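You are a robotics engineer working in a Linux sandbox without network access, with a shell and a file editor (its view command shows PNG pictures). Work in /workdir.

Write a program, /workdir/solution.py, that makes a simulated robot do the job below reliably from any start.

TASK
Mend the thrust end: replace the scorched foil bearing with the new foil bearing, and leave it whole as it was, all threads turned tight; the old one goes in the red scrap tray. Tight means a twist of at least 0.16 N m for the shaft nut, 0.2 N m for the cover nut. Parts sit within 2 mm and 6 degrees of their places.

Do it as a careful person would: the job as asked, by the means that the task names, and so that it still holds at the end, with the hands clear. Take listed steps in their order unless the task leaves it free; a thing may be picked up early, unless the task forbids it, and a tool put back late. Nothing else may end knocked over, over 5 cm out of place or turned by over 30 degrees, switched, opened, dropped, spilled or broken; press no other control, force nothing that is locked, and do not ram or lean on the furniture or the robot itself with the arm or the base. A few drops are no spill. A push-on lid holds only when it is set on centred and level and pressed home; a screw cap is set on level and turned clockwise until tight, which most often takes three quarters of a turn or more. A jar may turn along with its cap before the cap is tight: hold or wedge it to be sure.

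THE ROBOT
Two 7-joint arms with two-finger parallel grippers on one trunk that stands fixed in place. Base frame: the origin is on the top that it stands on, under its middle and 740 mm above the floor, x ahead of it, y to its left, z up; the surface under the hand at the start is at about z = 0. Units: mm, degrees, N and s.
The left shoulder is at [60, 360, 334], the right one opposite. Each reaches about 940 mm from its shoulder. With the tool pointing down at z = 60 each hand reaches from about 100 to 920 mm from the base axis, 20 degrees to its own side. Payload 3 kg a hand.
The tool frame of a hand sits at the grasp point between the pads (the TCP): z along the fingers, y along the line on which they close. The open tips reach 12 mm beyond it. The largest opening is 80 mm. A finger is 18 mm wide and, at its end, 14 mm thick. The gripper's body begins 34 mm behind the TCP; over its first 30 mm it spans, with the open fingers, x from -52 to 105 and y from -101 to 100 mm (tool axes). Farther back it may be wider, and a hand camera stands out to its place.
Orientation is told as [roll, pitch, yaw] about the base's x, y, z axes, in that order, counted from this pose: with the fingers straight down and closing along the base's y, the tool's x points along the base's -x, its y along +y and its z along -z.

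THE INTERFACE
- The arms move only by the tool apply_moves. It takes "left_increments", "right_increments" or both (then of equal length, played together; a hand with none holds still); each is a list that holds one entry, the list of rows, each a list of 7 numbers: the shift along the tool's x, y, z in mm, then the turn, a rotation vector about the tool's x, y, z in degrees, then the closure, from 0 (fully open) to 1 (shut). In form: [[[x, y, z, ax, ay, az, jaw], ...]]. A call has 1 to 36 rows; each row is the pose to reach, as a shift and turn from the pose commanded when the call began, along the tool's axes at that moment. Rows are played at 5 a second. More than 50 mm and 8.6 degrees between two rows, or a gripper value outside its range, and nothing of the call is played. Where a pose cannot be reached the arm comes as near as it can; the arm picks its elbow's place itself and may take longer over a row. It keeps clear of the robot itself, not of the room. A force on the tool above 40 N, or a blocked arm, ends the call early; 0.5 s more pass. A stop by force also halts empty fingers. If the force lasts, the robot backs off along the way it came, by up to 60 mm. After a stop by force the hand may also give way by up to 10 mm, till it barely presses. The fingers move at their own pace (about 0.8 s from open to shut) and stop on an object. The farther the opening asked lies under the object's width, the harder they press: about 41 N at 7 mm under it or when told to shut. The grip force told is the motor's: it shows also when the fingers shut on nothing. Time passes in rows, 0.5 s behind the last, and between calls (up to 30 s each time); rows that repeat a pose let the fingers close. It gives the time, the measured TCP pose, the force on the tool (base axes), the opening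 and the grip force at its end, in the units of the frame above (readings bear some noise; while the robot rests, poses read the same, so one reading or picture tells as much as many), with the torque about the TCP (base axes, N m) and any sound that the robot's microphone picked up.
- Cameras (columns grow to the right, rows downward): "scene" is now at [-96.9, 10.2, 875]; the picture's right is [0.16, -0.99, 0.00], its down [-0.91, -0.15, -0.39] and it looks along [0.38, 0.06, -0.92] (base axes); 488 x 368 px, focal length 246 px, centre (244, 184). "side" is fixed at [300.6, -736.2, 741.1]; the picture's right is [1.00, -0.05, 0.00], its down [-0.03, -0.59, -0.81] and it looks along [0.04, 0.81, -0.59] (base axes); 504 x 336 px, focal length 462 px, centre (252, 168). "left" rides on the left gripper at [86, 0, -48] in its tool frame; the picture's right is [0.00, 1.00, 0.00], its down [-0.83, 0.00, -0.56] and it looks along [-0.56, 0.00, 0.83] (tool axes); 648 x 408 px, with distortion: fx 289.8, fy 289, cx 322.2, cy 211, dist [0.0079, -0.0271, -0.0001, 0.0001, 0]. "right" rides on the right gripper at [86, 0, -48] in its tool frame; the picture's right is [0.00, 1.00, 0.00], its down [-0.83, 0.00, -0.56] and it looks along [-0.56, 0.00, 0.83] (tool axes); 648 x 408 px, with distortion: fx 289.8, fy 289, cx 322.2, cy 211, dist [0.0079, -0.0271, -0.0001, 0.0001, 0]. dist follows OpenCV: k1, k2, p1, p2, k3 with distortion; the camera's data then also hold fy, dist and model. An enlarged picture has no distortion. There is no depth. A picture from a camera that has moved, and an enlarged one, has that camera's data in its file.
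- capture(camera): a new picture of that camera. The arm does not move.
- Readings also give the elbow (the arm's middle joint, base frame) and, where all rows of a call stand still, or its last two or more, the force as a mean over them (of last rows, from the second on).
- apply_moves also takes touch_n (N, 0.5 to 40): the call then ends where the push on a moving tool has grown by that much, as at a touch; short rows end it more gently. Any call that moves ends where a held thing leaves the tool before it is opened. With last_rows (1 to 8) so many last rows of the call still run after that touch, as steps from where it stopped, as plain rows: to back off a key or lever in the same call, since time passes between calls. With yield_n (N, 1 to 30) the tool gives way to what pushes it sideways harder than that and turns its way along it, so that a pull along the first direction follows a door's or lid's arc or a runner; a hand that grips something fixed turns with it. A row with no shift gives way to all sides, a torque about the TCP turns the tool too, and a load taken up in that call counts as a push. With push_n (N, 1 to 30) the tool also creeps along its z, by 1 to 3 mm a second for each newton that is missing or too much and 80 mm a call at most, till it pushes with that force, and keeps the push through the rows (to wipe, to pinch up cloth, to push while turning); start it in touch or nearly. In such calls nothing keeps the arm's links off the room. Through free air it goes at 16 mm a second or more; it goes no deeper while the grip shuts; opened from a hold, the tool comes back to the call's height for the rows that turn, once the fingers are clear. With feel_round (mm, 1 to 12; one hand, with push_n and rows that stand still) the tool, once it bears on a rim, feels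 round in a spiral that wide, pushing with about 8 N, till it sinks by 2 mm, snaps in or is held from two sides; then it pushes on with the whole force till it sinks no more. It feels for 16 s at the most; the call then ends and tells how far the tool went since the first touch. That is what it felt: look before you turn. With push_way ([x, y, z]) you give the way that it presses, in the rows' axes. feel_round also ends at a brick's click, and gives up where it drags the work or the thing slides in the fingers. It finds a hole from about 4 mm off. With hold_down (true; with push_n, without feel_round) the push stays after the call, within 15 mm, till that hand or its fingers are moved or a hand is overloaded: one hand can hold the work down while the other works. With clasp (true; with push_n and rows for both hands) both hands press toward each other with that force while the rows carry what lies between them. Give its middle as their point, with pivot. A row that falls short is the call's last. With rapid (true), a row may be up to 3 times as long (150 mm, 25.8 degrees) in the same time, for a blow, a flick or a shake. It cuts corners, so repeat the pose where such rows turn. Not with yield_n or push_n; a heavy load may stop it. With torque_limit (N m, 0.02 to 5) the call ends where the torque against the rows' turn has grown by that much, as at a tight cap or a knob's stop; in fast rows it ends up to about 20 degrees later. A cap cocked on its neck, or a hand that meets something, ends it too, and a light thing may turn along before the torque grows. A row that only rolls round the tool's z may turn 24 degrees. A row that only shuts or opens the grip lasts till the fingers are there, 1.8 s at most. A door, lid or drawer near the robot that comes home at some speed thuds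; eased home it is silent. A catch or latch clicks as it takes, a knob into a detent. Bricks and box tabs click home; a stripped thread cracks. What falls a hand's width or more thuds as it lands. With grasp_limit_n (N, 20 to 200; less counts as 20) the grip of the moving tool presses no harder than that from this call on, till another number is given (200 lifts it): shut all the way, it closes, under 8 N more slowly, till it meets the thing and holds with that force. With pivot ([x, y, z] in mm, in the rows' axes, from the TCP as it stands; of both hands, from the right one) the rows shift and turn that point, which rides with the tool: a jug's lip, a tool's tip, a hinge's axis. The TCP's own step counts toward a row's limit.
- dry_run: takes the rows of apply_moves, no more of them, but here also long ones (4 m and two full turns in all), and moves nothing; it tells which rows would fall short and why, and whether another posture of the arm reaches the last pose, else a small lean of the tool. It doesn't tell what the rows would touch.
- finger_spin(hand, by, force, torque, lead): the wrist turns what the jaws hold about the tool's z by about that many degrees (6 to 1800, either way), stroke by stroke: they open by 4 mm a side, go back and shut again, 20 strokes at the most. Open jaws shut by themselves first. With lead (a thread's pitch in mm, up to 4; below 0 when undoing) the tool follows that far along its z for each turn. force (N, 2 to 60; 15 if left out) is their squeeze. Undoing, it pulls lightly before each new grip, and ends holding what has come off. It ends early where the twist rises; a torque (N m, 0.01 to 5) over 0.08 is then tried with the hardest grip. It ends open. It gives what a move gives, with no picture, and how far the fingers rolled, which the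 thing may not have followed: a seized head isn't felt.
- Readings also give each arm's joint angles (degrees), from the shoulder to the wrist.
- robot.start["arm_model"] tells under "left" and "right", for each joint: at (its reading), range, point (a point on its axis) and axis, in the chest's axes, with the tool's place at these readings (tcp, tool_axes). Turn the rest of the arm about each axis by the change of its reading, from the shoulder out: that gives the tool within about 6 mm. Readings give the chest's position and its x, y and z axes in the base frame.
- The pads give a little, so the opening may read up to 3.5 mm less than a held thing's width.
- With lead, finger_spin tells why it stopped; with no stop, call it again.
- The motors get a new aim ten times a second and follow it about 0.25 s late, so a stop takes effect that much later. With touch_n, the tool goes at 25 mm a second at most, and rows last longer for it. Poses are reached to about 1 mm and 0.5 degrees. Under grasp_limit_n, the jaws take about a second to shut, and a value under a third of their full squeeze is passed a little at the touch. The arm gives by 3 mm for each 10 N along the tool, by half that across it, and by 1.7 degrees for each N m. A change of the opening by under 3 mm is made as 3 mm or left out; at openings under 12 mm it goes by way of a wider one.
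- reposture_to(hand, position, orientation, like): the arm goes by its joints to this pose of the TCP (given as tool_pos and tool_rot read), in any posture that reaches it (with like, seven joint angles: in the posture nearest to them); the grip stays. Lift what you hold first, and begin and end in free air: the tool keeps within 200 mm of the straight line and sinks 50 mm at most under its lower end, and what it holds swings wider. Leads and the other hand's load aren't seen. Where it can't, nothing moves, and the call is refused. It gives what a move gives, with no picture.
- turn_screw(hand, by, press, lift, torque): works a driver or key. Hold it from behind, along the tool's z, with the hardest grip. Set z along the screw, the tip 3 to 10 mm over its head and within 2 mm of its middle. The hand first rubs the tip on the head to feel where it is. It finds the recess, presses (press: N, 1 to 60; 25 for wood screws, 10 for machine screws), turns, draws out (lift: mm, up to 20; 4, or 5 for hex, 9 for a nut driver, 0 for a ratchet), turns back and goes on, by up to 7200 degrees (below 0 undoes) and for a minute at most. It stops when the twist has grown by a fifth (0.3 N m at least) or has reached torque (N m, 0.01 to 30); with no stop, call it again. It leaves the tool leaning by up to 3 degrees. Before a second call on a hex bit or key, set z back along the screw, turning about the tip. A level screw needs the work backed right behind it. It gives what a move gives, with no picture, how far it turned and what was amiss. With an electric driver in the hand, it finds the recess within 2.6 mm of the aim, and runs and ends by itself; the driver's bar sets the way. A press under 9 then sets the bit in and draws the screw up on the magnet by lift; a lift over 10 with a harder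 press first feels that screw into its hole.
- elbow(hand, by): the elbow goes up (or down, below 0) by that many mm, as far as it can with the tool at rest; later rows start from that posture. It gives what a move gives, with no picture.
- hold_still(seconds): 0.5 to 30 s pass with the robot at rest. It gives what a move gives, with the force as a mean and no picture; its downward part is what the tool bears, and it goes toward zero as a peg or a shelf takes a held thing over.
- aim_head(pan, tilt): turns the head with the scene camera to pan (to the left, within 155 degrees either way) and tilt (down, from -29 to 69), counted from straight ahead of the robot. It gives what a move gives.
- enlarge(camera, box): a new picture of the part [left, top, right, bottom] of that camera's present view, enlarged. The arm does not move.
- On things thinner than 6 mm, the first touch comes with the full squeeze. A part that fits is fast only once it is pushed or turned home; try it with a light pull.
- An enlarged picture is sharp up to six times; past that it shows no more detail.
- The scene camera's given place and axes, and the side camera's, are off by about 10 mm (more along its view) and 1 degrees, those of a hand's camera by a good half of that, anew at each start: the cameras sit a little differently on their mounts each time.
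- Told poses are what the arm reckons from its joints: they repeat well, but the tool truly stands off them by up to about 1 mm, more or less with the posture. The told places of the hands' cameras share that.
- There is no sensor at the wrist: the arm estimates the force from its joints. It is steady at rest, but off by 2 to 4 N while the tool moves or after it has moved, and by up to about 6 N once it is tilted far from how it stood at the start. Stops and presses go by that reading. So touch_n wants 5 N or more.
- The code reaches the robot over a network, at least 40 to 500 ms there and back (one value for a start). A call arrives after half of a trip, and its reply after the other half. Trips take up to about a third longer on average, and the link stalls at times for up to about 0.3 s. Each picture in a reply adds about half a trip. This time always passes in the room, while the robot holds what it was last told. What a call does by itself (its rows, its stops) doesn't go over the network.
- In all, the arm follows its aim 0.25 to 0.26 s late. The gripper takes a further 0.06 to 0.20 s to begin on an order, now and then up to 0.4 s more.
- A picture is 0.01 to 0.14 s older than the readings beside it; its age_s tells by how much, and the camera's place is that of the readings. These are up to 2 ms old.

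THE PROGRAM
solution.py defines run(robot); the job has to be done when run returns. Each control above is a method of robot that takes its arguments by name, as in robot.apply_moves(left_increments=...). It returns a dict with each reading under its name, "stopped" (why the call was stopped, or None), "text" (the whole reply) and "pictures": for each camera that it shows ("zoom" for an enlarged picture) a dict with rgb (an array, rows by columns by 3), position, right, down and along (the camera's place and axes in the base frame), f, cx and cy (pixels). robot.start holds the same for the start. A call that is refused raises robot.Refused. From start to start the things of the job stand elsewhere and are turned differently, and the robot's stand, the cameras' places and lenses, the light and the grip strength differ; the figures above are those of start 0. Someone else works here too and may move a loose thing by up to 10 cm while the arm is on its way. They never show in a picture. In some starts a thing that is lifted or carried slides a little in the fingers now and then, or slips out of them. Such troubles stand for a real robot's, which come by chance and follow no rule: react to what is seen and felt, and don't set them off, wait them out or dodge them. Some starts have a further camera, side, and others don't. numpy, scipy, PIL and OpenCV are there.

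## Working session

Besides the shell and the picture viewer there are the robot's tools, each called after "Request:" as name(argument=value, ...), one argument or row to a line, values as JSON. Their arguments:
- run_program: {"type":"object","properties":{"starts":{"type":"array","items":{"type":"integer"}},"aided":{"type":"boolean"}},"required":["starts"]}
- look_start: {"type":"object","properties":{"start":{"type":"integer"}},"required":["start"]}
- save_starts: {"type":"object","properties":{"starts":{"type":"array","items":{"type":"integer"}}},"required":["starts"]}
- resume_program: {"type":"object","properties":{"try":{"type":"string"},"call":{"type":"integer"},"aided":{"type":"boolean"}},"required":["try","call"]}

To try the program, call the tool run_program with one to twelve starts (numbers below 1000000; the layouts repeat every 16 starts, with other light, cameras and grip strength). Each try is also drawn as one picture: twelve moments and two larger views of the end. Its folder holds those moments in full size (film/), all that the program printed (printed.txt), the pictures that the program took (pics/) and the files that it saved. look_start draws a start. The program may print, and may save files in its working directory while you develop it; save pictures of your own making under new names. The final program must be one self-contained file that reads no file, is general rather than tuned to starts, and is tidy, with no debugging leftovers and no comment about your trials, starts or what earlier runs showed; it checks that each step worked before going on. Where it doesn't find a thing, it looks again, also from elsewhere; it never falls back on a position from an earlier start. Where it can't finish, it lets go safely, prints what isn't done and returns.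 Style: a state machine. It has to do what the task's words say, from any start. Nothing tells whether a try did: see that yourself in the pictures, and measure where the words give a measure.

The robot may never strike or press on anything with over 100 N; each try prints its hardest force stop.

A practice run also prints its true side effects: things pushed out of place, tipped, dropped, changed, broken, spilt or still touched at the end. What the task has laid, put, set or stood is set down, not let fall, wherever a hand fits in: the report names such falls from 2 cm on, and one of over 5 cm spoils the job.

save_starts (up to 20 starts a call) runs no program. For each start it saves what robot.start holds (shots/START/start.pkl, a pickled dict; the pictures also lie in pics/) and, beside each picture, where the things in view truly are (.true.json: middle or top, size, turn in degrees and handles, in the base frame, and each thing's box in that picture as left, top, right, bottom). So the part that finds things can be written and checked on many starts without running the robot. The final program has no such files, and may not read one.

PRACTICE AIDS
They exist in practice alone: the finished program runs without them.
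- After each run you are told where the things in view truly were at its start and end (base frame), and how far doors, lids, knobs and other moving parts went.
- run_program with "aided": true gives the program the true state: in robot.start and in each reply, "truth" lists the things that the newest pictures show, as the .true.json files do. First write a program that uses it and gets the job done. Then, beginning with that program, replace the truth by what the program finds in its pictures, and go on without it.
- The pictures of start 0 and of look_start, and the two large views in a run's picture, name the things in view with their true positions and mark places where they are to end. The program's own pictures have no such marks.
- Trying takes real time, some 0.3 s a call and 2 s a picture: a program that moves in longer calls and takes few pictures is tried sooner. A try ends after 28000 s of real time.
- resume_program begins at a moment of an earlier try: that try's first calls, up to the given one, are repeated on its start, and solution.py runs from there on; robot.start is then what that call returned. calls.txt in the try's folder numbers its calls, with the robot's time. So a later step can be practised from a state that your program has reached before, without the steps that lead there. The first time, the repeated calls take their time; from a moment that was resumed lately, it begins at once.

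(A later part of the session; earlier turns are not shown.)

```bash
cd /workdir; cat dev/src/20_shapes.py dev/src/30_bench.py
```

```text
# ------------------------------------------------------------------ shapes, and fitting them to pictures

def arc(radius, z, x=0.0, y=0.0, start=0.0, end=360.0):
    count = max(int((end - start) / 360 * (28 + 2.5 * radius)), 3)
    return radius * direction(np.linspace(start, end, count)) + [x, y, z]


def rounded(corners, z):
    """Closed outline around a ring of (x, y, radius) circles, in steps of about 2 mm."""
    rim = np.vstack([arc(r, z, x, y) for x, y, r in corners])
    rim = rim[cv2.convexHull(rim[:, :2].astype(np.float32), returnPoints=False)[:, 0]]
    rim = np.vstack([rim, rim[:1]])
    along = np.r_[0, np.cumsum(np.linalg.norm(np.diff(rim, axis=0), axis=1))]
    steps = np.linspace(0, along[-1], int(along[-1] / 2))
    return np.column_stack([np.interp(steps, along, c) for c in rim.T])


def rims(profile):
    return [arc(r, z) for r, z in profile]


class Shape:
    """A turned body, given by its (radius, height) profile and the lines that show on it.

    tipping: the tilt from which it still falls back upright; tilts: how else it may come to rest;
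    paint: (colour, inner radius, outer radius, height) of the rings by which it is spotted.
    """
    CELL = 0.1
    is_round = True

    def __init__(self, profile, lines, tipping, tilts, paint=()):
        self.profile, self.tipping, self.tilts, self.paint = np.array(profile, float), tipping, (0, *tilts), paint
        self.points = np.vstack([(line[1:] + line[:-1]) / 2 for line in lines])
        self.tangents = np.vstack([np.diff(line, axis=0) for line in lines])
        self.radius, self.height = gap(self.points, (0, 0)).max(), self.points[:, 2].max()
        self.middle = self.height / 2 * UP
        section = np.zeros((int(self.height / self.CELL) + 9, int(self.radius / self.CELL) + 9), np.uint8)
        cv2.fillPoly(section, [np.round(self.profile / self.CELL).astype(np.int32) + [0, 4]], 1)
        self.section = cv2.erode(section, disc(2)) > 0
        grid = lattice(*[np.arange(-self.radius, self.radius, 4)] * 2, np.arange(1, self.height, 4))
        self.solid = np.vstack([self.points[::2], grid[self.contains(grid)]])

    def unrest(self, tilts):
        """The cost of letting go at these tilts: best nearly upright, else near a low tilt at which it rests."""
        tumbled = 40 + (self.tilts[1:] + 2 * abs(tilts[..., None] - self.tilts[1:])).min(-1)
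        return np.where(tilts < self.tipping, 30 * tilts / self.tipping, tumbled)

    def postures(self, place, tilts):
        """The frames in which the shape may lie on a place, at each of these tilts."""
        frames = []
        for tilt in tilts:
            level = tilt in (0, 180)
            yaws = [0] if level and self.is_round else range(0, 180 if level else 360, 20)
            for yaw, roll in lattice(yaws, [0] if level or self.is_round else [-20, 0, 20]):
                axes = turn(yaw * UP) @ turn([tilt, 0, 0]) @ turn(roll * UP)
                frames.append(Frame(place - axes @ self.middle * [1, 1, 0] - (self.points @ axes[2]).min() * UP, axes))
        return frames

    def contains(self, points):
        row = np.clip(points[..., 2] / self.CELL + 4.5, 0, self.section.shape[0] - 1).astype(int)
        column = np.minimum(gap(points, (0, 0)) / self.CELL + 0.5, self.section.shape[1] - 1).astype(int)
        return self.section[row, column]

    def outline(self, frame, view):
        """The edge points that the view shows of this shape, and their normals in the picture."""
        eye = frame.inward(view.camera.place)
        points, tangents = [self.points], [self.tangents]
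        for (r, z0), (r1, z1) in zip(self.profile[:-1], self.profile[1:]):
            if r == r1 and z0 - z1 > 3 and gap(eye, (0, 0)) > 1.5 * r:
                heights = np.arange(z1 + 0.5, z0, max(1.0, (z0 - z1) / 16))[:, None] * UP
                for side in (-1, 1):
                    points.append(r * direction(heading(eye) + side * np.degrees(np.arccos(r / gap(eye, (0, 0))))) + heights)
                    tangents.append(np.tile(UP, (len(heights), 1)))
        points, tangents = np.vstack(points), np.vstack(tangents)
        sight = (eye - points) / np.linalg.norm(eye - points, axis=1, keepdims=True)
        rays = points[:, None] + sight[:, None] * np.geomspace(0.5, 70, 60)[:, None]
        seen = ~self.contains(rays).any(1) & view.shows(frame.outward(points))
        if view.tool is not None:
            x, y, z = np.moveaxis(view.tool.inward(frame.outward(rays)), -1, 0)
            seen &= ~((abs(x) < 9.5) & (abs(y) > view.opening / 2 - 0.3) & (z < 12.5)
                      & (abs(y) < view.opening / 2 + 15)).any(1)
        points, tangents = frame.outward(points[seen]), tangents[seen] @ frame.axes.T
        along = view.project(points + 0.02 * tangents) - view.project(points)
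        along /= np.linalg.norm(along, axis=1, keepdims=True) + 1e-12
        return points, np.column_stack([-along[:, 1], along[:, 0]])


FAIR_MATCH, GOOD_MATCH, SURE_MATCH = 0.2, 0.28, 0.38
PROPPED_HANDICAP = 0.04     # by how much a free fit has to beat one of a thing at rest on the level
STUD_OFFSET = 53.0
STUD_TOP, SHAFT_TOP, HOUSING_TOP, HOUSING_RADIUS = 146.2, 116.8, 70.0, 66.0
PLATE_HALF, PLATE_TOP, FLANGE_TOP, FIXTURE_TOP = 85.0, 8.0, 128.0, 152.0


def thumb_nut(bore):
    profile = [(bore + 1, 0), (bore, 1), (bore, 14), (bore + 1, 15), (12, 15), (13, 14), (13, 6), (8, 6), (8, 0)]
    return Shape(profile, rims(profile), 32, (50, 90, 180))


def foil_bearing(marks):
    profile = [(7.6, 0), (7.6, 30), (25, 30), (25, 16), (17.5, 16), (17.5, 0)]
    return Shape(profile, rims(profile) + [arc(r, 30) for r in marks], 35, (65, 90, 180), [("green", 12, 23, 30)])


def thrust_runner():
    profile = [(7.3, 0), (7.3, 19), (8.3, 20), (11, 20), (12, 19), (12, 6), (26, 6), (27, 5), (27, 1), (26, 0)]
    return Shape(profile, rims(profile), 67, (135, 180))


class Cover(Shape):
    """A cup, mouth down, under a flange with two ears and a knob."""
    is_round = False

    def __init__(self):
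        knob, mouth = [(11.5, 80), (12.9, 78.5), (12.9, 58)], [(33.5, 0), (29.7, 0)]
        flange = [line for z in (52, 58) for line in (
            rounded([(-STUD_OFFSET, 0, 13), (0, 0, 35), (STUD_OFFSET, 0, 13)], z),
            arc(3.5, z, -STUD_OFFSET), arc(3.5, z, STUD_OFFSET))]
        super().__init__([(0, 80), *knob, (33.5, 58), (33.5, 52), *mouth, (29.7, 52), (0, 52)],
                         rims(knob + mouth) + flange, 28, (88, 135, 180), [("dark", 0, 10, 80), ("blue", 22, 32, 58)])

    def contains(self, points):
        x, y, z = np.moveaxis(abs(points - 55 * UP), -1, 0)
        along = np.clip(x - 0.456 * y, 0, STUD_OFFSET)
        in_flange = (z < 2.8) & (np.hypot(x - along, y) < 34.7 - 22 * along / STUD_OFFSET)
        return super().contains(points) | in_flange & (np.hypot(x - STUD_OFFSET, y) > 3.8)


COVER, RUNNER, COVER_NUT, SHAFT_NUT = Cover(), thrust_runner(), thumb_nut(3.3), thumb_nut(4.3)
OLD_BEARING, NEW_BEARING = foil_bearing((10.9, 14.8, 18.1, 21.1, 24.0)), foil_bearing((10.9, 24.0))


def match(view, points, normals, pivot, moves, blur):
    """How well the outline lies on edges after each of the moves (shift and small turn about pivot)."""
    if len(points) < 20:
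        return np.zeros(len(moves))
    turns = Rotation.from_rotvec(moves[:, 3:], degrees=True).as_matrix()
    moved = (points - pivot) @ turns.transpose(0, 2, 1) + (pivot + moves[:, :3])[:, None]
    xx, xy, yy = np.moveaxis(view.sample(view.edges(blur), moved), -1, 0)
    nx, ny = normals.T.astype(np.float32)
    across = np.maximum(xx * nx * nx + 2 * xy * nx * ny + yy * ny * ny, 0)
    strength = np.sqrt(across) - np.sqrt(np.maximum(xx + yy - across, 0))
    return np.sqrt(np.clip(strength, 0, 0.8)).mean(1)


def fit(views, shape, guesses, span, axes=np.eye(3)):
    """Best frame of the shape near any of the guesses, and how well it matches (0 to 0.9).

    span: how far to search along and about `axes`, in mm and degrees (10 at most); zero holds that freedom.
    """
    span = np.array(span, float)
    per_mm = np.r_[1, 1, 1, [np.degrees(1 / shape.radius)] * 3]
    random = np.random.default_rng(0)

    def rank(frame, outlines, moves, width, stride):
        """The best frame and its match, and the moves in order of merit, with edges blurred to `width` mm."""
        pivot = frame.outward(shape.height * UP)
        in_base = np.hstack([moves[:, :3] @ axes.T, moves[:, 3:] @ axes.T])
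        scores = np.zeros(len(moves))
        for view, (points, normals) in zip(views, outlines):
            blur = float(np.clip(1.4 ** np.round(np.log(width / view.pixel_size(pivot)) / np.log(1.4)), 1, 8))
            for k in range(0, len(moves), 2000):
                scores[k:k + 2000] += match(view, points[::stride], normals[::stride], pivot, in_base[k:k + 2000], blur)
        order = np.argsort(-scores)
        shift, spin = in_base[order[0], :3], turn(in_base[order[0], 3:])
        best = Frame(pivot + shift + spin @ (frame.place - pivot), spin @ frame.axes)
        return best, scores[order[0]] / len(views), moves[order]

    def refine(frame):
        for width in (0.4 * step, 0.12):
            outlines = [shape.outline(frame, view) for view in views]
            mean, spread = np.zeros(6), np.diag((per_mm * 2 * width * (span > 0)) ** 2)
            for _ in range(9):
                moves = np.vstack([mean, random.multivariate_normal(mean, spread, 40 * np.count_nonzero(span) + 1)])
                best, score, moves = rank(frame, outlines, moves * (span > 0), width, 2 if width > 0.12 else 1)
                elite = moves[:len(moves) // 6 + 1]
                spread = 0.3 * spread + 0.7 * (elite - mean).T @ (elite - mean) / len(elite)
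                mean = elite.mean(0)
            frame = best
        return frame, score

    step = 0.7
    while np.prod(2 * np.floor(span / per_mm / step) + 1) > 9000 / len(guesses) ** 0.4:
        step *= 1.15
    grid = lattice(*[np.arange(-n, n + 1) for n in np.floor(span / per_mm / step)]) * per_mm * step
    rough = [rank(guess, [shape.outline(guess, view) for view in views], grid, 0.6 * step, 3)[:2] for guess in guesses]
    return best_of(refine(frame) for frame, _ in sorted(rough, key=lambda found: -found[1])[:6])


def fit_lying(views, shape, places, span):
    """Best frame of a shape that has fallen within `span` of the places (the lowest first), and its match."""
    resting = [frame for place in places for frame in shape.postures(place, shape.tilts)]
    frame, score = fit(views, shape, resting, [span, span, 0, 0, 0, 10])
    propped = [fit(views, shape, [frame], [4, 4, 3, 10, 10, 10 * (not shape.is_round)])]
    if FAIR_MATCH < propped[0][1] < SURE_MATCH + PROPPED_HANDICAP:
        place = at_height(frame.outward(shape.middle), places[0][2] + 4)
        propped.append(fit(views, shape, shape.postures(place, range(10, 180, 20)), [12, 12, 8, 10, 10, 10]))
    return best_of([(frame, score), *((frame, rival - PROPPED_HANDICAP) for frame, rival in propped)])


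def best_of(fits):
    return max(fits, key=lambda found: found[1])


def calibrate(views, anchor, features, mount):
    """The camera's mount and the frame `anchor` that best explain the views, and the mean miss in mm.

    features: (shape, frame) of the things that are fixed in the anchor's frame.
    """
    def moved(change):
        return Frame(anchor.place + [*change[:2], 0], turn(change[2] * UP) @ anchor.axes)

    def misses(values):
        frame = moved(values[6:])
        off = [(view.remounted(values[:6]).project(frame.outward(top)) - pixel) * view.pixel_size(frame.outward(top))
               for view, top, pixel in sightings]
        return np.concatenate([*off, values * np.repeat([0.02, 0.15, 0.001], 3)])

    values = np.r_[mount, 0, 0, 0]
    for span in (22, 7, 2.5):
        sightings = []
        for view in (view.remounted(values[:6]) for view in views):
            for shape, local in features:
                frame, top = moved(values[6:]) @ local, shape.height * UP
                if view.shows(frame.outward(top), 25):
                    frame, score = fit([view], shape, [frame], [span, span, 0, 0, 0, 0])
                    if score > FAIR_MATCH:
                        sightings.append((view, local.outward(top), view.project(frame.outward(top))))
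        if len(sightings) < max(4, len(views) * len(features) / 2):
            return mount, anchor, np.inf
        values = least_squares(misses, values, loss="soft_l1", f_scale=0.3).x
    return values[:6], moved(values[6:]), abs(misses(values)[:-9]).mean()


# ------------------------------------------------------------------ the bench top

CELL = 2.5
BENCH_LOW, BENCH_HIGH = np.array([-60.0, -700.0]), np.array([780.0, 700.0])
BENCH_SHAPE = tuple(((BENCH_HIGH - BENCH_LOW) / CELL).astype(int))
CELLS = np.dstack([BENCH_LOW + CELL * np.dstack(np.indices(BENCH_SHAPE)), np.zeros(BENCH_SHAPE)])
TALLEST = 300.0
MARGINS, LINK_MARGIN = (1, 3, 6, 10, 15, 22, 30), 15
TRAY_HALF, TRAY_RIM, TRAY_FLOOR = np.array([65.0, 60.0]), 35.0, 4.0
EASEL_HALF, EASEL_LEAN, EASEL_TOP = np.array([96.5, 210.0]), 134.0, 265.0


def cell_of(points):
    index = np.round((np.asarray(points)[..., :2] - BENCH_LOW) / CELL).astype(int)
    return np.clip(index[..., 0], 0, BENCH_SHAPE[0] - 1), np.clip(index[..., 1], 0, BENCH_SHAPE[1] - 1)


def ring_mean(image, inner, outer):
    reach = int(outer / CELL)
    radii = CELL * np.hypot(*(np.indices((2 * reach + 1,) * 2) - reach))
    kernel = ((radii >= inner) & (radii <= outer)).astype(np.float32)
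    return cv2.filter2D(image, -1, kernel / kernel.sum(), borderType=cv2.BORDER_CONSTANT)


def peaks(scores, spacing, count):
    """The cells with the highest scores in any view, ranked by all views together, and those scores."""
    best, votes = np.max(scores, 0), sum(cv2.dilate(score.astype(np.float32), disc(5)) for score in scores)
    found = []
    for _ in range(count):
        near = best * (gap(CELLS, CELLS.reshape(-1, 3)[votes.argmax()]) < 25) * (votes > 0)
        if near.max() > 0.2:
            found.append((CELLS.reshape(-1, 3)[near.argmax()], near.max()))
            votes[gap(CELLS, found[-1][0]) < spacing] = 0
    return found


def spot(views, shape, level=0.0):
    """Likely places of a shape that stands upright at a level, by its colours and the bare top round it."""
    scores, inner = [], 1.5 * PLATE_HALF if level else shape.radius + 12
    for view in views:
        colours = view.colours()
        score = 0.4 + 0.6 * np.minimum(ring_mean(view.sample(colours["top"], CELLS), inner, inner + 20) / 0.35, 1)
        for colour, *radii, z in shape.paint:
            score *= ring_mean(view.sample(colours[colour], CELLS + (level + z) * UP), *radii)
        scores.append(score)
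    return [place + level * UP for place, _ in peaks(scores, 2 * shape.radius + 15, 4)]


def tray_points(margin):
    return lattice(*(np.linspace(-half, half, 6) for half in TRAY_HALF + margin), [1, TRAY_RIM - 1])


def easel_points(margin):
    """The leaflet on its easel: a card that leans back over a flat foot."""
    (x, y), (up, across) = EASEL_HALF + margin, lattice(np.linspace(0, 1, 9), np.linspace(-1, 1, 11)).T
    card = np.column_stack([up * (EASEL_LEAN + 2 * margin) - x, across * y, up * EASEL_TOP])
    return np.vstack([card, lattice(np.linspace(-x, x, 6), np.linspace(-y, y, 8), [2])])


def lay_over(views, masks, solid, low, high):
    """The level frame, with (x, y, yaw) from low to high, in which a solid best fills the masks, and how well."""
    points = np.vstack([solid(-4), solid(4)])
    weights = np.repeat([2, -1.2], len(points) // 2) / len(points)
    best, spans = np.add(high, low) / 2, np.subtract(high, low) / 2
    for step in (28, 8, 4, 1.5):
        steps = np.array([step, step, np.degrees(step / gap(points, (0, 0)).max())])
        tries = best + lattice(*[np.arange(-n, n + 1) for n in np.round(spans / steps)]) * steps
        clouds = points @ turn(tries[:, 2:] * UP).transpose(0, 2, 1) + (tries * [1, 1, 0])[:, None]
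        scores = np.array([view.sample(mask, clouds) @ weights for view, mask in zip(views, masks)])
        best, spans = tries[scores.sum(0).argmax()], 2.5 * steps
    return Frame(best * [1, 1, 0]).turned(best[2]), scores[:, scores.sum(0).argmax()]


def tray_in(views):
    """The red tray's frame as these views show it, or None."""
    masks = [view.colours()["red"] for view in views]
    fits = [lay_over(views, masks, tray_points, (*BENCH_LOW, yaw - 40), (*BENCH_HIGH, yaw + 40)) for yaw in (0, 90)]
    frame, scores = max(fits, key=lambda found: found[1].sum())
    return frame if scores.max() > 0.38 else None


def easel_in(views):
    """The frame of the leaflet's easel, which faces the robot, as these views show it, or None."""
    masks = [colours["pale"] - colours["top"] for colours in (view.colours() for view in views)]
    frame, scores = lay_over(views, masks, easel_points, (250, -500, -60), (BENCH_HIGH[0], 500, 60))
    return frame if np.median(scores) > 0.15 else None


def carve(views, known):
    """Where the top is bare, and how high unknown things may stand on it.

    Space is empty wherever some view looks through it at the bare top or at one of the `known` point clouds.
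    """
    cells = CELLS[::2, ::2]
    levels = np.arange(0, TALLEST + 1, 15)
    bare = np.zeros(BENCH_SHAPE, bool)
    empty = np.zeros((len(levels), *cells.shape[:2]), bool)
    for view in views:
        top = cv2.morphologyEx(view.colours()["top"], cv2.MORPH_OPEN, disc(4))
        bare |= view.sample(top, CELLS) > 0.5
        clear = cv2.dilate(np.maximum(top, view.covered(known)), disc(2))
        for k, z in enumerate(levels):
            empty[k] |= view.sample(clear, cells + z * UP) > 0.5
    empty[-1] = True
    heights = cv2.medianBlur(levels[empty.argmax(0)].astype(np.float32), 3)
    return bare, np.kron(heights, np.ones((2, 2), np.float32))
```

```bash
cd /workdir; cat dev/src/40_arm.py dev/src/50_room.py
```

```text
# ------------------------------------------------------------------ the arms

MOST_ROWS = 36
WIDEST = 80.0
ROLL_RANGE = 150.0
PITCHES = np.arange(-30.0, 51, 10)                  # beyond these the hand's body meets the bench
FINGERTIPS = lattice([-9, 9], [0], [12])
WRIST_CENTRE = np.array([88.0, 0.0, 207.0])         # from the grasp point: toward the shoulder, aside, up the hand
WRIST_POINTS = np.array([(inward, aside * half, up) for aside in np.linspace(-1, 1, 9) for inward, half, up in (
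    (0, 50, 152), (25, 90, 152), (50, 130, 152), (75, 130, 152), (100, 130, 152), (127, 130, 168), (143, 130, 207))])
FOREARM_POINTS = np.array([(inward, aside, max(inward - 72, 0) / 2 - 55)
                           for inward, aside in lattice(np.arange(35, 215, 25), np.linspace(-130, 130, 9))])
PLAY = np.array([0.6, 0.6, 0.8, 0.4, 0.4, 0.4])     # how far the tool may rest from its aim


class Trouble(Exception):
    """A step did not work; the text says what was seen or felt."""


def pose_at(place, yaw, lean=(0, 0)):
    return np.array([*place, yaw, *lean], float)


def at_height(pose, z):
    return np.array([*pose[:2], z, *pose[3:]])


def tool_axes(poses):
    lean = np.concatenate([poses[..., 4:], np.zeros_like(poses[..., :1])], -1)
    return turn(lean) @ turn(poses[..., 3:4] * UP) @ TOOL_DOWN


def pose_of(tool, near_yaw):
    hinge = np.cross(tool.axes[:, 2], UP)
    sine = np.linalg.norm(hinge)
    lean = hinge / max(sine, 1e-12) * np.degrees(np.arctan2(sine, -tool.axes[2, 2]))
    yaw = heading((turn(-lean) @ tool.axes @ TOOL_DOWN)[:, 0])
    return pose_at(tool.place, yaw + 360 * np.round((near_yaw - yaw) / 360), lean[:2])


def hand_points(opening):
    """Points on the fingers, palm, camera and flange, in tool axes."""
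    finger = [(x, side * (opening / 2 + y), z) for x in (-9, 0, 9) for side in (-1, 1)
              for y, z in ((0, 12), (7, 12), (14, 12), (20, -10), (27, -25))]
    length = np.linspace(-101, 101, 35)
    flange = lattice(np.arange(-45, 46, 5.0), np.arange(-45, 46, 5.0), [-108])
    return np.vstack([finger, lattice(np.linspace(-23, 23, 9), length, [-34]), lattice([-29, 29], length, [-70]),
                      lattice(np.linspace(-53, -27, 6), np.linspace(-18, 18, 7), [-45]),
                      lattice(np.linspace(70, 108, 7), np.linspace(-14, 14, 5), [-50]),
                      lattice(np.linspace(27, 70, 8), [-4, 4], [-72]),
                      flange[(gap(flange, (0, 0)) < 48) & (abs(flange[:, 0]) > 25)],
                      *(arc(48, z)[::9] for z in (-150, -200, -250, -290))])


def hand_meets(pose, opening, solid):
    """Whether the open hand would brush a cloud of points on its way straight down to a pose."""
    x, y, z = np.moveaxis((solid - pose[:3] - np.arange(0, 61, 12)[:, None, None] * UP) @ tool_axes(pose), -1, 0)
    front = np.array([-np.inf, -45, -34, -72, -50, -np.inf])[np.digitize(x, (-56, -25, 25, 68, 110))]
    at_finger = (abs(x) < 10.5) & (abs(y) > opening / 2 - 1) & (abs(y) < opening / 2 + 27) & (z < 13.5)
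    return (at_finger | (z < front + 2)).any()


class Arm:
    """One arm with its hand and camera. `aim` is the pose last commanded, `pose` the one last measured."""

    def __init__(self, robot, name):
        start = robot.start
        self.robot, self.name, self.side = robot, name, 1 if name == "right" else -1
        model = start["arm_model"][name]
        self.shoulder = Frame(start["chest position"], np.transpose(start["chest axes"])).outward(model["point"][0])
        self.wrist_middle = np.mean(model["range"][6])
        self.read(start)
        self.aim, self.opening = self.pose.copy(), WIDEST
        self.first_tool, self.first_picture = self.tool, start["pictures"][name]
        self.mount, self.calibrated = NO_MOUNT, False
        self.load, self.parked = None, False
        rest = self.shoulder * [1, 1, 0] + 540 * direction(-105.0 * self.side) + 500 * UP
        self.rest = pose_at(rest, self.middle_yaw(rest))

    def read(self, reply):
        value = lambda key: np.array(reply[f"{self.name}_{key}"], float)
        axes = Rotation.from_euler("xyz", value("tool_rot"), degrees=True).as_matrix() @ TOOL_DOWN
        self.tool = Frame(value("tool_pos"), axes)
        self.pose = pose_of(self.tool, self.azimuth(self.tool.place) - self.side * value("joint angles")[6])
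        self.force, self.twist, self.width = value("contact_force"), value("ft_torque")[2], value("gripper_width")
        self.joints = value("joint angles")

    def azimuth(self, place):
        return heading(np.asarray(place)[:2] - self.shoulder[:2])

    def middle_yaw(self, place):
        return self.azimuth(place) - self.side * self.wrist_middle

    def stances(self, place, pitches, phase=0.0, step=10):
        """Poses at a place for all yaws of the wrist, each pitched about the line on which the fingers close."""
        middle = phase + step * np.round((self.middle_yaw(place) - phase) / step)
        yaw, pitch = lattice(middle + np.arange(-ROLL_RANGE, ROLL_RANGE + 1, step), pitches).T
        return np.column_stack([np.tile(place, (len(yaw), 1)), yaw, pitch[:, None] * direction(yaw + 90)[:, :2]])

    def body(self, poses, opening):
        """For each of the poses: points of hand and load, points of wrist and forearm, and the wrist's centre."""
        points = hand_points(opening)
        if self.load is not None:
            points = np.vstack([points, self.load.in_hand.outward(self.load.shape.points[::3])])
        axes = tool_axes(poses)
        hand = points @ axes.transpose(0, 2, 1) + poses[:, None, :3]
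        up, back = -axes[:, :, 2], direction(heading((self.shoulder - poses[:, :3]).T))
        side = np.cross(up, back) / np.linalg.norm(np.cross(up, back), axis=1, keepdims=True)
        wrist_axes = np.stack([np.cross(side, up), side, up], 1)
        wrist, centre = poses[:, None, :3] + WRIST_POINTS @ wrist_axes, poses[:, :3] + WRIST_CENTRE @ wrist_axes
        forearm = centre[:, None] + FOREARM_POINTS @ np.stack([back, np.cross(UP, back), np.broadcast_to(UP, back.shape)], 1)
        return hand, np.concatenate([wrist, forearm], 1), centre

    def path(self, start, goals, step, angle):
        """Poses through the goals, swinging round the shoulder, at most `step` mm and `angle` degrees apart."""
        poses = []
        for goal in goals:
            a, b = (np.array([gap(p, self.shoulder), self.azimuth(p), *p[2:]]) for p in (start, goal))
            change = b - a
            length = np.linalg.norm([change[0], np.radians(change[1]) * max(a[0], b[0]), change[2]])
            count = int(np.ceil(max(length / step, (abs(change[3]) + np.hypot(*change[4:])) / angle, 1e-3)))
            for radius, azimuth, *rest in a + change * np.arange(1, count + 1)[:, None] / count:
                poses.append(np.array([*(self.shoulder + radius * direction(azimuth))[:2], *rest]))
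            start = goal
        return poses

    def rows(self, poses):
        base = Frame(self.aim[:3], tool_axes(self.aim))
        rows, last = [], np.zeros(3)
        for pose in poses:
            vector = Rotation.from_matrix(base.axes.T @ tool_axes(pose)).as_rotvec(degrees=True)
            axis = vector / max(np.linalg.norm(vector), 1e-9)
            last = vector + 360 * axis * np.round((last - vector) @ axis / 360)
            rows.append(np.round([*base.inward(pose[:3]), *last, 1 - self.opening / WIDEST], 4).tolist())
        return {f"{self.name}_increments": [rows]}

    def reaches(self, goals):
        for coarseness in (1, 1.5, 2.5, 4):
            poses = self.path(self.aim, goals, 50 * coarseness, 15 * coarseness)
            if len(poses) <= MOST_ROWS:
                break
        try:
            return "every row is in reach" in self.robot.dry_run(**self.rows(poses))["text"]
        except self.robot.Refused:
            return False

    def play(self, poses, **options):
        """Run through the poses. True if a touch or a push met something; any other stop is Trouble."""
        for first in range(0, len(poses), MOST_ROWS):
            part = poses[first:first + MOST_ROWS]
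            reply = self.robot.apply_moves(**self.rows(part), **options)
            self.read(reply)
            stop = reply["stopped"] or ("out of reach" if "out of reach" in reply["text"] else "")
            if stop and (not options or any(words in stop for words in ("left the tool", "out of reach", "blocked"))):
                self.aim = self.pose.copy()
                raise Trouble(stop.split("): ")[-1].split(";")[0].split(" (")[0])
            if stop or "push_n" in options:
                self.aim = self.pose.copy() if "push_n" in options else at_height(part[-1], self.pose[2])
                return True
            self.aim = part[-1].copy()
        return False

    def move(self, *goals):
        """Move through free air. Rows count from the aim, so its drift from the measured pose is taken out."""
        poses = self.path(self.aim, goals, 30 if self.load else 45, 8.2)
        self.play(poses + poses[-1:])
        drift = self.pose - self.aim
        self.aim += drift - 0.75 * np.clip(drift, -PLAY, PLAY)

    def slide_to(self, z, step=2.0):
        """Go straight up or down, `step` mm a row, whatever holds the tool back."""
        poses = self.path(self.aim, [at_height(self.aim, z)], step, 8.2)
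        self.play(poses + poses[-1:])

    def feel_down(self, z, step=1.4):
        """Go straight down to z, slowly. True if the tool met something first."""
        return self.play(self.path(self.aim, [at_height(self.aim, z)], step, 8.2), touch_n=8)

    def press_down(self, z, force, wiggle):
        """Go straight down to z, very slowly and rolling to and fro, unless that takes more than a force."""
        poses = self.path(self.aim, [at_height(self.aim, z)], 0.8, 8.2)
        poses += poses[-1:] * (-len(poses) % 4)
        self.play(np.array(poses) + np.outer(np.resize([1, 0, -1, 0], len(poses)), [0, 0, 0, wiggle, 0, 0]), touch_n=force)

    def set_opening(self, opening):
        self.opening = opening
        self.play([self.aim, self.aim])

    def roll(self, opening, yaw, z):
        """Bring the fingers to the opening, then roll the hand to the yaw and on to the height z."""
        self.opening = opening
        poses = self.path(self.aim, [pose_at((*self.aim[:2], z), yaw, self.aim[4:])], 1, 23.5)
        self.play([self.aim] + poses + poses[-1:])

    def holds(self, part):
        return abs(self.width - part.grip.width) < 3.5

    def look(self, point=None, radius=None):
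        """A view from the hand: whole, or enlarged to about `radius` mm round a point."""
        if point is None:
            reply = self.robot.capture(camera=self.name)
        else:
            lens = View(self.first_picture, self.mount)
            point = self.first_tool.outward(self.tool.inward(point))
            half = lens.size / 2 * np.clip(radius / lens.pixel_size(point) / (lens.size[1] / 2), 1 / 6, 1)
            middle = np.clip(lens.project(point), half, lens.size - half)
            reply = self.robot.enlarge(camera=self.name, box=[int(v) for v in (*(middle - half), *(middle + half))])
        return View(reply["pictures"][self.name if point is None else "zoom"], self.mount, self.pose, self.width)


# ------------------------------------------------------------------ what stands where, and ways round it

HOME, PERCHED, HELD = "in its seat", "on its post, but not home", "in the hand"
LOOSE, SCRAPPED, LOST = "lying loose", "in the scrap tray", "not found"
ON_POST = (HOME, PERCHED)
THREAD_LENGTH, THREAD_PITCH = 7.0, 1.0


class Grip(NamedTuple):
    height: float       # of the grasp point over the part's foot
    width: float        # of the fingers on the part
    opening: float      # of the fingers clear of it


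class Record(NamedTuple):
    """Wide views of the bench, and where the movable things were in them."""
    views: list
    clouds: dict


class Part:
    """A part of the job.

    seat: its foot in the fixture's frame; entry: the foot's height where it first meets its post;
    grips: how to take it upright, then other ways for when it has tumbled; twist: how tight a nut has to be.
    A held part is `askew` if it may not sit straight in the fingers.
    """

    def __init__(self, name, shape, seat, entry, grips, twist=None, status=HOME):
        self.name, self.shape, self.seat, self.entry = name, shape, np.array(seat, float), entry
        self.grips, self.grip, self.twist, self.status = grips, grips[0], twist, status
        self.frame, self.in_hand, self.askew = None, None, False
        self.rest = self.seat[2] + (THREAD_LENGTH if twist else 0)

    @property
    def cloud(self):
        return self.frame.outward(self.shape.points)

    @property
    def floor(self):
        return max(self.cloud[:, 2].min(), 0)


def block(frame, half, top):
    return frame.outward(lattice([-half[0], half[0]], [-half[1], half[1]], [0, top]))


def distance_to_segment(points, a, b):
    along = np.clip((points - a) @ (b - a) / ((b - a) @ (b - a)), 0, 1)
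    return np.linalg.norm(points - a - along[..., None] * (b - a), axis=-1)


class Room:
    """The bench as known so far. It judges hand poses by the room they leave and finds the ways between them."""

    def __init__(self, arms, head, parts):
        self.parts = parts
        self.fixture = self.tray = self.easel = None
        self.shunned = []       # poses at which something went wrong
        self.bare = np.zeros(BENCH_SHAPE, bool)
        self.unknown = np.full(BENCH_SHAPE, TALLEST, np.float32)
        self.robot_parts = [(np.zeros(3), 100 * UP, 55), (100 * UP, np.array(head, float), 30)]
        for arm in arms:
            foot = arm.shoulder * [1, 1, 0]
            self.robot_parts += [(foot, arm.shoulder + 40 * UP, 65), (foot + [0, 0, 45], foot + [-70, 0, 45], 92)]
        self.by_robot = self.robot_gap(CELLS) < 75

    def robot_gap(self, points):
        return np.min([distance_to_segment(points, a, b) - radius for a, b, radius in self.robot_parts], 0)

    def survey(self, views):
        """Map the bare top and all that stands on it beside the things of the job."""
        self.easel, known = easel_in(views), []
        if self.fixture:
            housing = self.fixture.outward(np.vstack([arc(HOUSING_RADIUS + 3, z) for z in (PLATE_TOP, HOUSING_TOP)]))
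            known = [np.vstack([housing, block(self.fixture, [PLATE_HALF + 2] * 2, PLATE_TOP + 5),
                                block(self.fixture, (68, 35), FIXTURE_TOP)]), *self.clouds().values()]
        self.bare, self.unknown = carve(views, known)
        self.unknown[self.by_robot | (CELLS[..., 0] < 30)] = 0

    def clouds(self):
        """Point clouds round the known things that can be moved."""
        clouds = {part: part.frame.outward((part.shape.points - part.shape.middle) * 1.1 + part.shape.middle)
                  for part in self.standing_parts()}
        clouds["tray"] = block(self.tray, TRAY_HALF + 4, TRAY_RIM)
        if self.easel:
            clouds["easel"] = self.easel.outward(easel_points(4))
        return clouds

    def in_tray(self, points, border=0):
        return (abs(self.tray.inward(points)[..., :2]) < TRAY_HALF - border).all(-1)

    def standing_parts(self, without=None):
        return [part for part in self.parts if part is not without and part.frame and part.status not in (HELD, LOST)]

    def is_taken(self, shape, frame):
        """Whether a shape at this frame would fill the space of a known part."""
        solid = frame.outward(shape.solid)
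        return any(part.shape.contains(part.frame.inward(solid)).mean() > 0.15 for part in self.standing_parts())

    def known_heights(self, without=None):
        heights = np.zeros(BENCH_SHAPE, np.float32)

        def rise(where, z):
            heights[:] = np.maximum(heights, where * z)

        if self.fixture:
            x, y, _ = np.moveaxis(abs(self.fixture.inward(CELLS)), -1, 0)
            rise(np.maximum(x, y) < PLATE_HALF, PLATE_TOP)
            rise(np.hypot(x - PLATE_HALF + 13, y - PLATE_HALF + 13) < 8, PLATE_TOP + 9)
            rise(np.hypot(x, y) < HOUSING_RADIUS, HOUSING_TOP)
            rise(np.hypot(x, y) < 8, SHAFT_TOP)
            rise(np.hypot(x - STUD_OFFSET, y) < 4, STUD_TOP)
        if self.tray:
            rise(self.in_tray(CELLS, -2), np.where(self.in_tray(CELLS, 7), TRAY_FLOOR, TRAY_RIM))
        for part in self.standing_parts(without):
            cells, levels = np.column_stack(cell_of(part.cloud)[::-1]).astype(np.int32), np.round(part.cloud[:, 2])
            for z in np.unique(levels):
                rise(cv2.fillConvexPoly(np.zeros(BENCH_SHAPE, np.uint8), cv2.convexHull(cells[levels >= z]), 1), z)
        return heights

    def other_heights(self):
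        """The heights of what is no part of the job: the easel and all that is unknown."""
        if self.easel is None:
            return self.unknown
        slack, local = 2 if self.fixture else 25, self.easel.inward(CELLS)[..., :2]
        card = np.minimum((local[..., 0] + EASEL_HALF[0] + slack) / EASEL_LEAN, 1) * (EASEL_TOP + 5)
        return np.maximum(self.unknown, card * (abs(local) < EASEL_HALF + slack).all(-1), dtype=np.float32)

    def heights(self, without=None):
        return np.maximum(self.other_heights(), self.known_heights(without))

    def ground(self):
        """The heights of the faces that are wide enough for a part to lie on."""
        return cv2.morphologyEx(self.known_heights(), cv2.MORPH_OPEN, disc(4))

    def footings(self, place, span):
        """The place at each of the commonest levels of the ground round it, the lowest first."""
        levels = Counter(self.ground()[gap(CELLS, place) < span]).most_common(2) or [(0, 0)]
        return [at_height(place, level) for level, _ in sorted(levels)]

    def changes(self, record, views, shape):
        """Places where the views differ from those on record for no known reason, the likeliest first."""
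        now, explained = self.clouds(), []
        for thing in {*now, *record.clouds}:
            clouds = [clouds[thing] for clouds in (now, record.clouds) if thing in clouds]
            if len(clouds) < 2 or np.linalg.norm(clouds[0].mean(0) - clouds[1].mean(0)) > 4:
                explained += clouds
        middles, scores = CELLS + self.ground()[..., None] * UP + shape.middle, [np.zeros(BENCH_SHAPE)] * 2
        for view in views:
            earlier = min(record.views, key=lambda other: abs(other.pose - view.pose).max())
            strange = view.changes(earlier) * (1 - cv2.dilate(view.covered(explained + view.fingers()), disc(1)))
            scores.append(ring_mean(view.sample(strange, middles), 0, min(0.8 * shape.radius, 35)))
        score = np.sort(scores, 0)[-3:].mean(0) * np.where(self.bare | (self.unknown < 45), 1, 0.5)
        found = peaks([score], shape.radius + 10, 4)
        return [place for place, value in found if value > 0.5 * found[0][1]]

    def clear_heights(self, arm, poses):
        """For each pose, the height of the grasp point at which the arm passes over everything."""
        heights, (hand, links, _) = self.heights(), arm.body(poses, max(arm.opening, arm.width))
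        needs = [(cv2.dilate(heights, disc(margin / CELL))[cell_of(points)] - points[..., 2]).max(1)
                 for points, margin in ((hand, 15), (links, 10 + LINK_MARGIN))]
        return np.maximum(*needs) + poses[:, 2] + 18

    def route(self, arm, goal):
        """Straight up, across on a taut line over all that is in the way, and straight down to the goal."""
        if gap(arm.aim, goal) < 4 and abs(arm.aim[3:] - goal[3:]).max() < 3:
            return [at_height(goal, max(goal[2], arm.aim[2])), goal]
        poses = np.array([arm.aim] + arm.path(arm.aim, [goal], 15, 8))
        poses[:, 2] = np.maximum(poses[:, 2], self.clear_heights(arm, poses))
        corners = [0]
        while corners[-1] < len(poses) - 1:
            ahead = np.arange(corners[-1] + 1, len(poses))
            corners.append(ahead[np.argmax((poses[ahead, 2] - poses[corners[-1], 2] - 0.5) / (ahead - corners[-1]))])
        return [poses[0], *poses[corners], poses[-1], goal]

    def rate(self, arm, poses, opening, above=0.0, without=None):
        """The cost of each pose for the arm; infinite where it meets something that stands higher than `above`."""
        heights, (hand, links, wrist) = self.heights(without), arm.body(poses, opening)

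        def clear(points, margin):
            under = cv2.dilate(heights, disc(margin / CELL))[cell_of(points)]
            return ((points[..., 2] > under + 2) | (under <= above + 1)).all(1)

        margins = np.max([margin * (clear(hand, margin) & clear(links, 2 * margin + LINK_MARGIN)) for margin in MARGINS], 0)
        stretch, lowest = np.linalg.norm(wrist - arm.shoulder, axis=1), np.hstack([hand, links])[..., 2].min(1)
        costs = (np.interp(margins, (1, 3, 10, 30), (200, 70, 25, 0)) + 0.03 * abs(poses[:, 3] - arm.aim[3])
                 + 0.7 * np.maximum(65 - self.robot_gap(np.hstack([hand[:, ::5], links[:, ::3]])).min(1), 0)
                 + 2 * np.maximum(250 - stretch, 0) + np.maximum(stretch - 690, 0))
        for pose in self.shunned:
            costs += 90 * (abs(poses - pose) < [25, 25, np.inf, 22, 12, 12]).all(1)
        return np.where((margins == 0) | (stretch < 222) | (stretch > 730) | (lowest < -1), np.inf, costs)

    def best_in_reach(self, arm, poses, costs, tries=40):
        """Index of the cheapest of the poses that the arm can get to from above, or None."""
        for _ in range(tries):
            best = costs.argmin()
            if np.isinf(costs[best]):
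                break
            pose = poses[best]
            if arm.reaches(self.route(arm, at_height(pose, pose[2] + 90)) + [pose]):
                return best
            costs = costs + 30 * (abs(poses - pose) <= [20, 20, 20, 12, 7, 7]).all(1)
            costs[best] = np.inf
        return None

    def choose(self, arm, poses, costs, opening, above=0.0, tries=40):
        """The best of the poses that leaves room round the hand and is in reach, or None."""
        best = self.best_in_reach(arm, poses, costs + self.rate(arm, poses, opening, above), tries)
        return None if best is None else poses[best]

    def free_spots(self, part, arms, saved_for=None):
        """Bare places to stand a part on: near the fixture, with room to work, and well within reach of these arms.

        A part that has to be righted gets more room. The best place for the part `saved_for` is left free.
        """
        cells, radius, more = CELLS[::4, ::4], part.shape.radius, 100 * part.askew
        room, headroom = (CELL * cv2.distanceTransform(free.astype(np.uint8), cv2.DIST_L2, 5)[::4, ::4]
                          for free in (self.bare, self.other_heights() < 45))
        away = gap(cells, self.fixture.place)
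        good = (room > radius + 20) & (away > 130 + radius) & (self.robot_gap(cells) > 120)
        good &= gap(cells, self.tray.place) > 110 + radius
        taken = [(other, other.frame.place) for other in self.standing_parts()]
        taken += zip([saved_for], self.free_spots(saved_for, arms)) if saved_for else []
        for other, place in taken:
            good &= gap(cells, place) > radius + other.shape.radius + 45 + more / 3
        costs = (abs(away - 130 - more) + 1.5 * np.maximum(radius + 120 + more / 2 - headroom, 0)
                 + np.maximum(radius + 60 - room, 0) + 3 * np.maximum(radius + 180 - self.robot_gap(cells), 0))
        for arm in arms:
            good &= (gap(cells, arm.shoulder) > 315) & (gap(cells, arm.shoulder) < 650)
            costs += 1.5 * np.maximum(350 + more - gap(cells, arm.shoulder), 0)
        while good.any():
            place = cells[good][costs[good].argmin()]
            good &= gap(cells, place) > 45
            yield place

    def is_bare(self, view, place, carried):
        """Whether a wide view from the hand that carries a part still shows the bare top round a place."""
        top = view.colours()["top"]
        shown = 1 - view.covered([*view.fingers(), (view.tool @ carried.in_hand).outward(carried.shape.points)])
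        seen = view.sample(cv2.erode(shown, disc(8)), CELLS) > 0.9
        seen &= gap(CELLS, place) < carried.shape.radius + 25
        covered = seen & (view.sample(top, CELLS) < 0.5)
        if covered.sum() * CELL ** 2 < 250:
            return True
        self.bare &= ~covered
        return False
```

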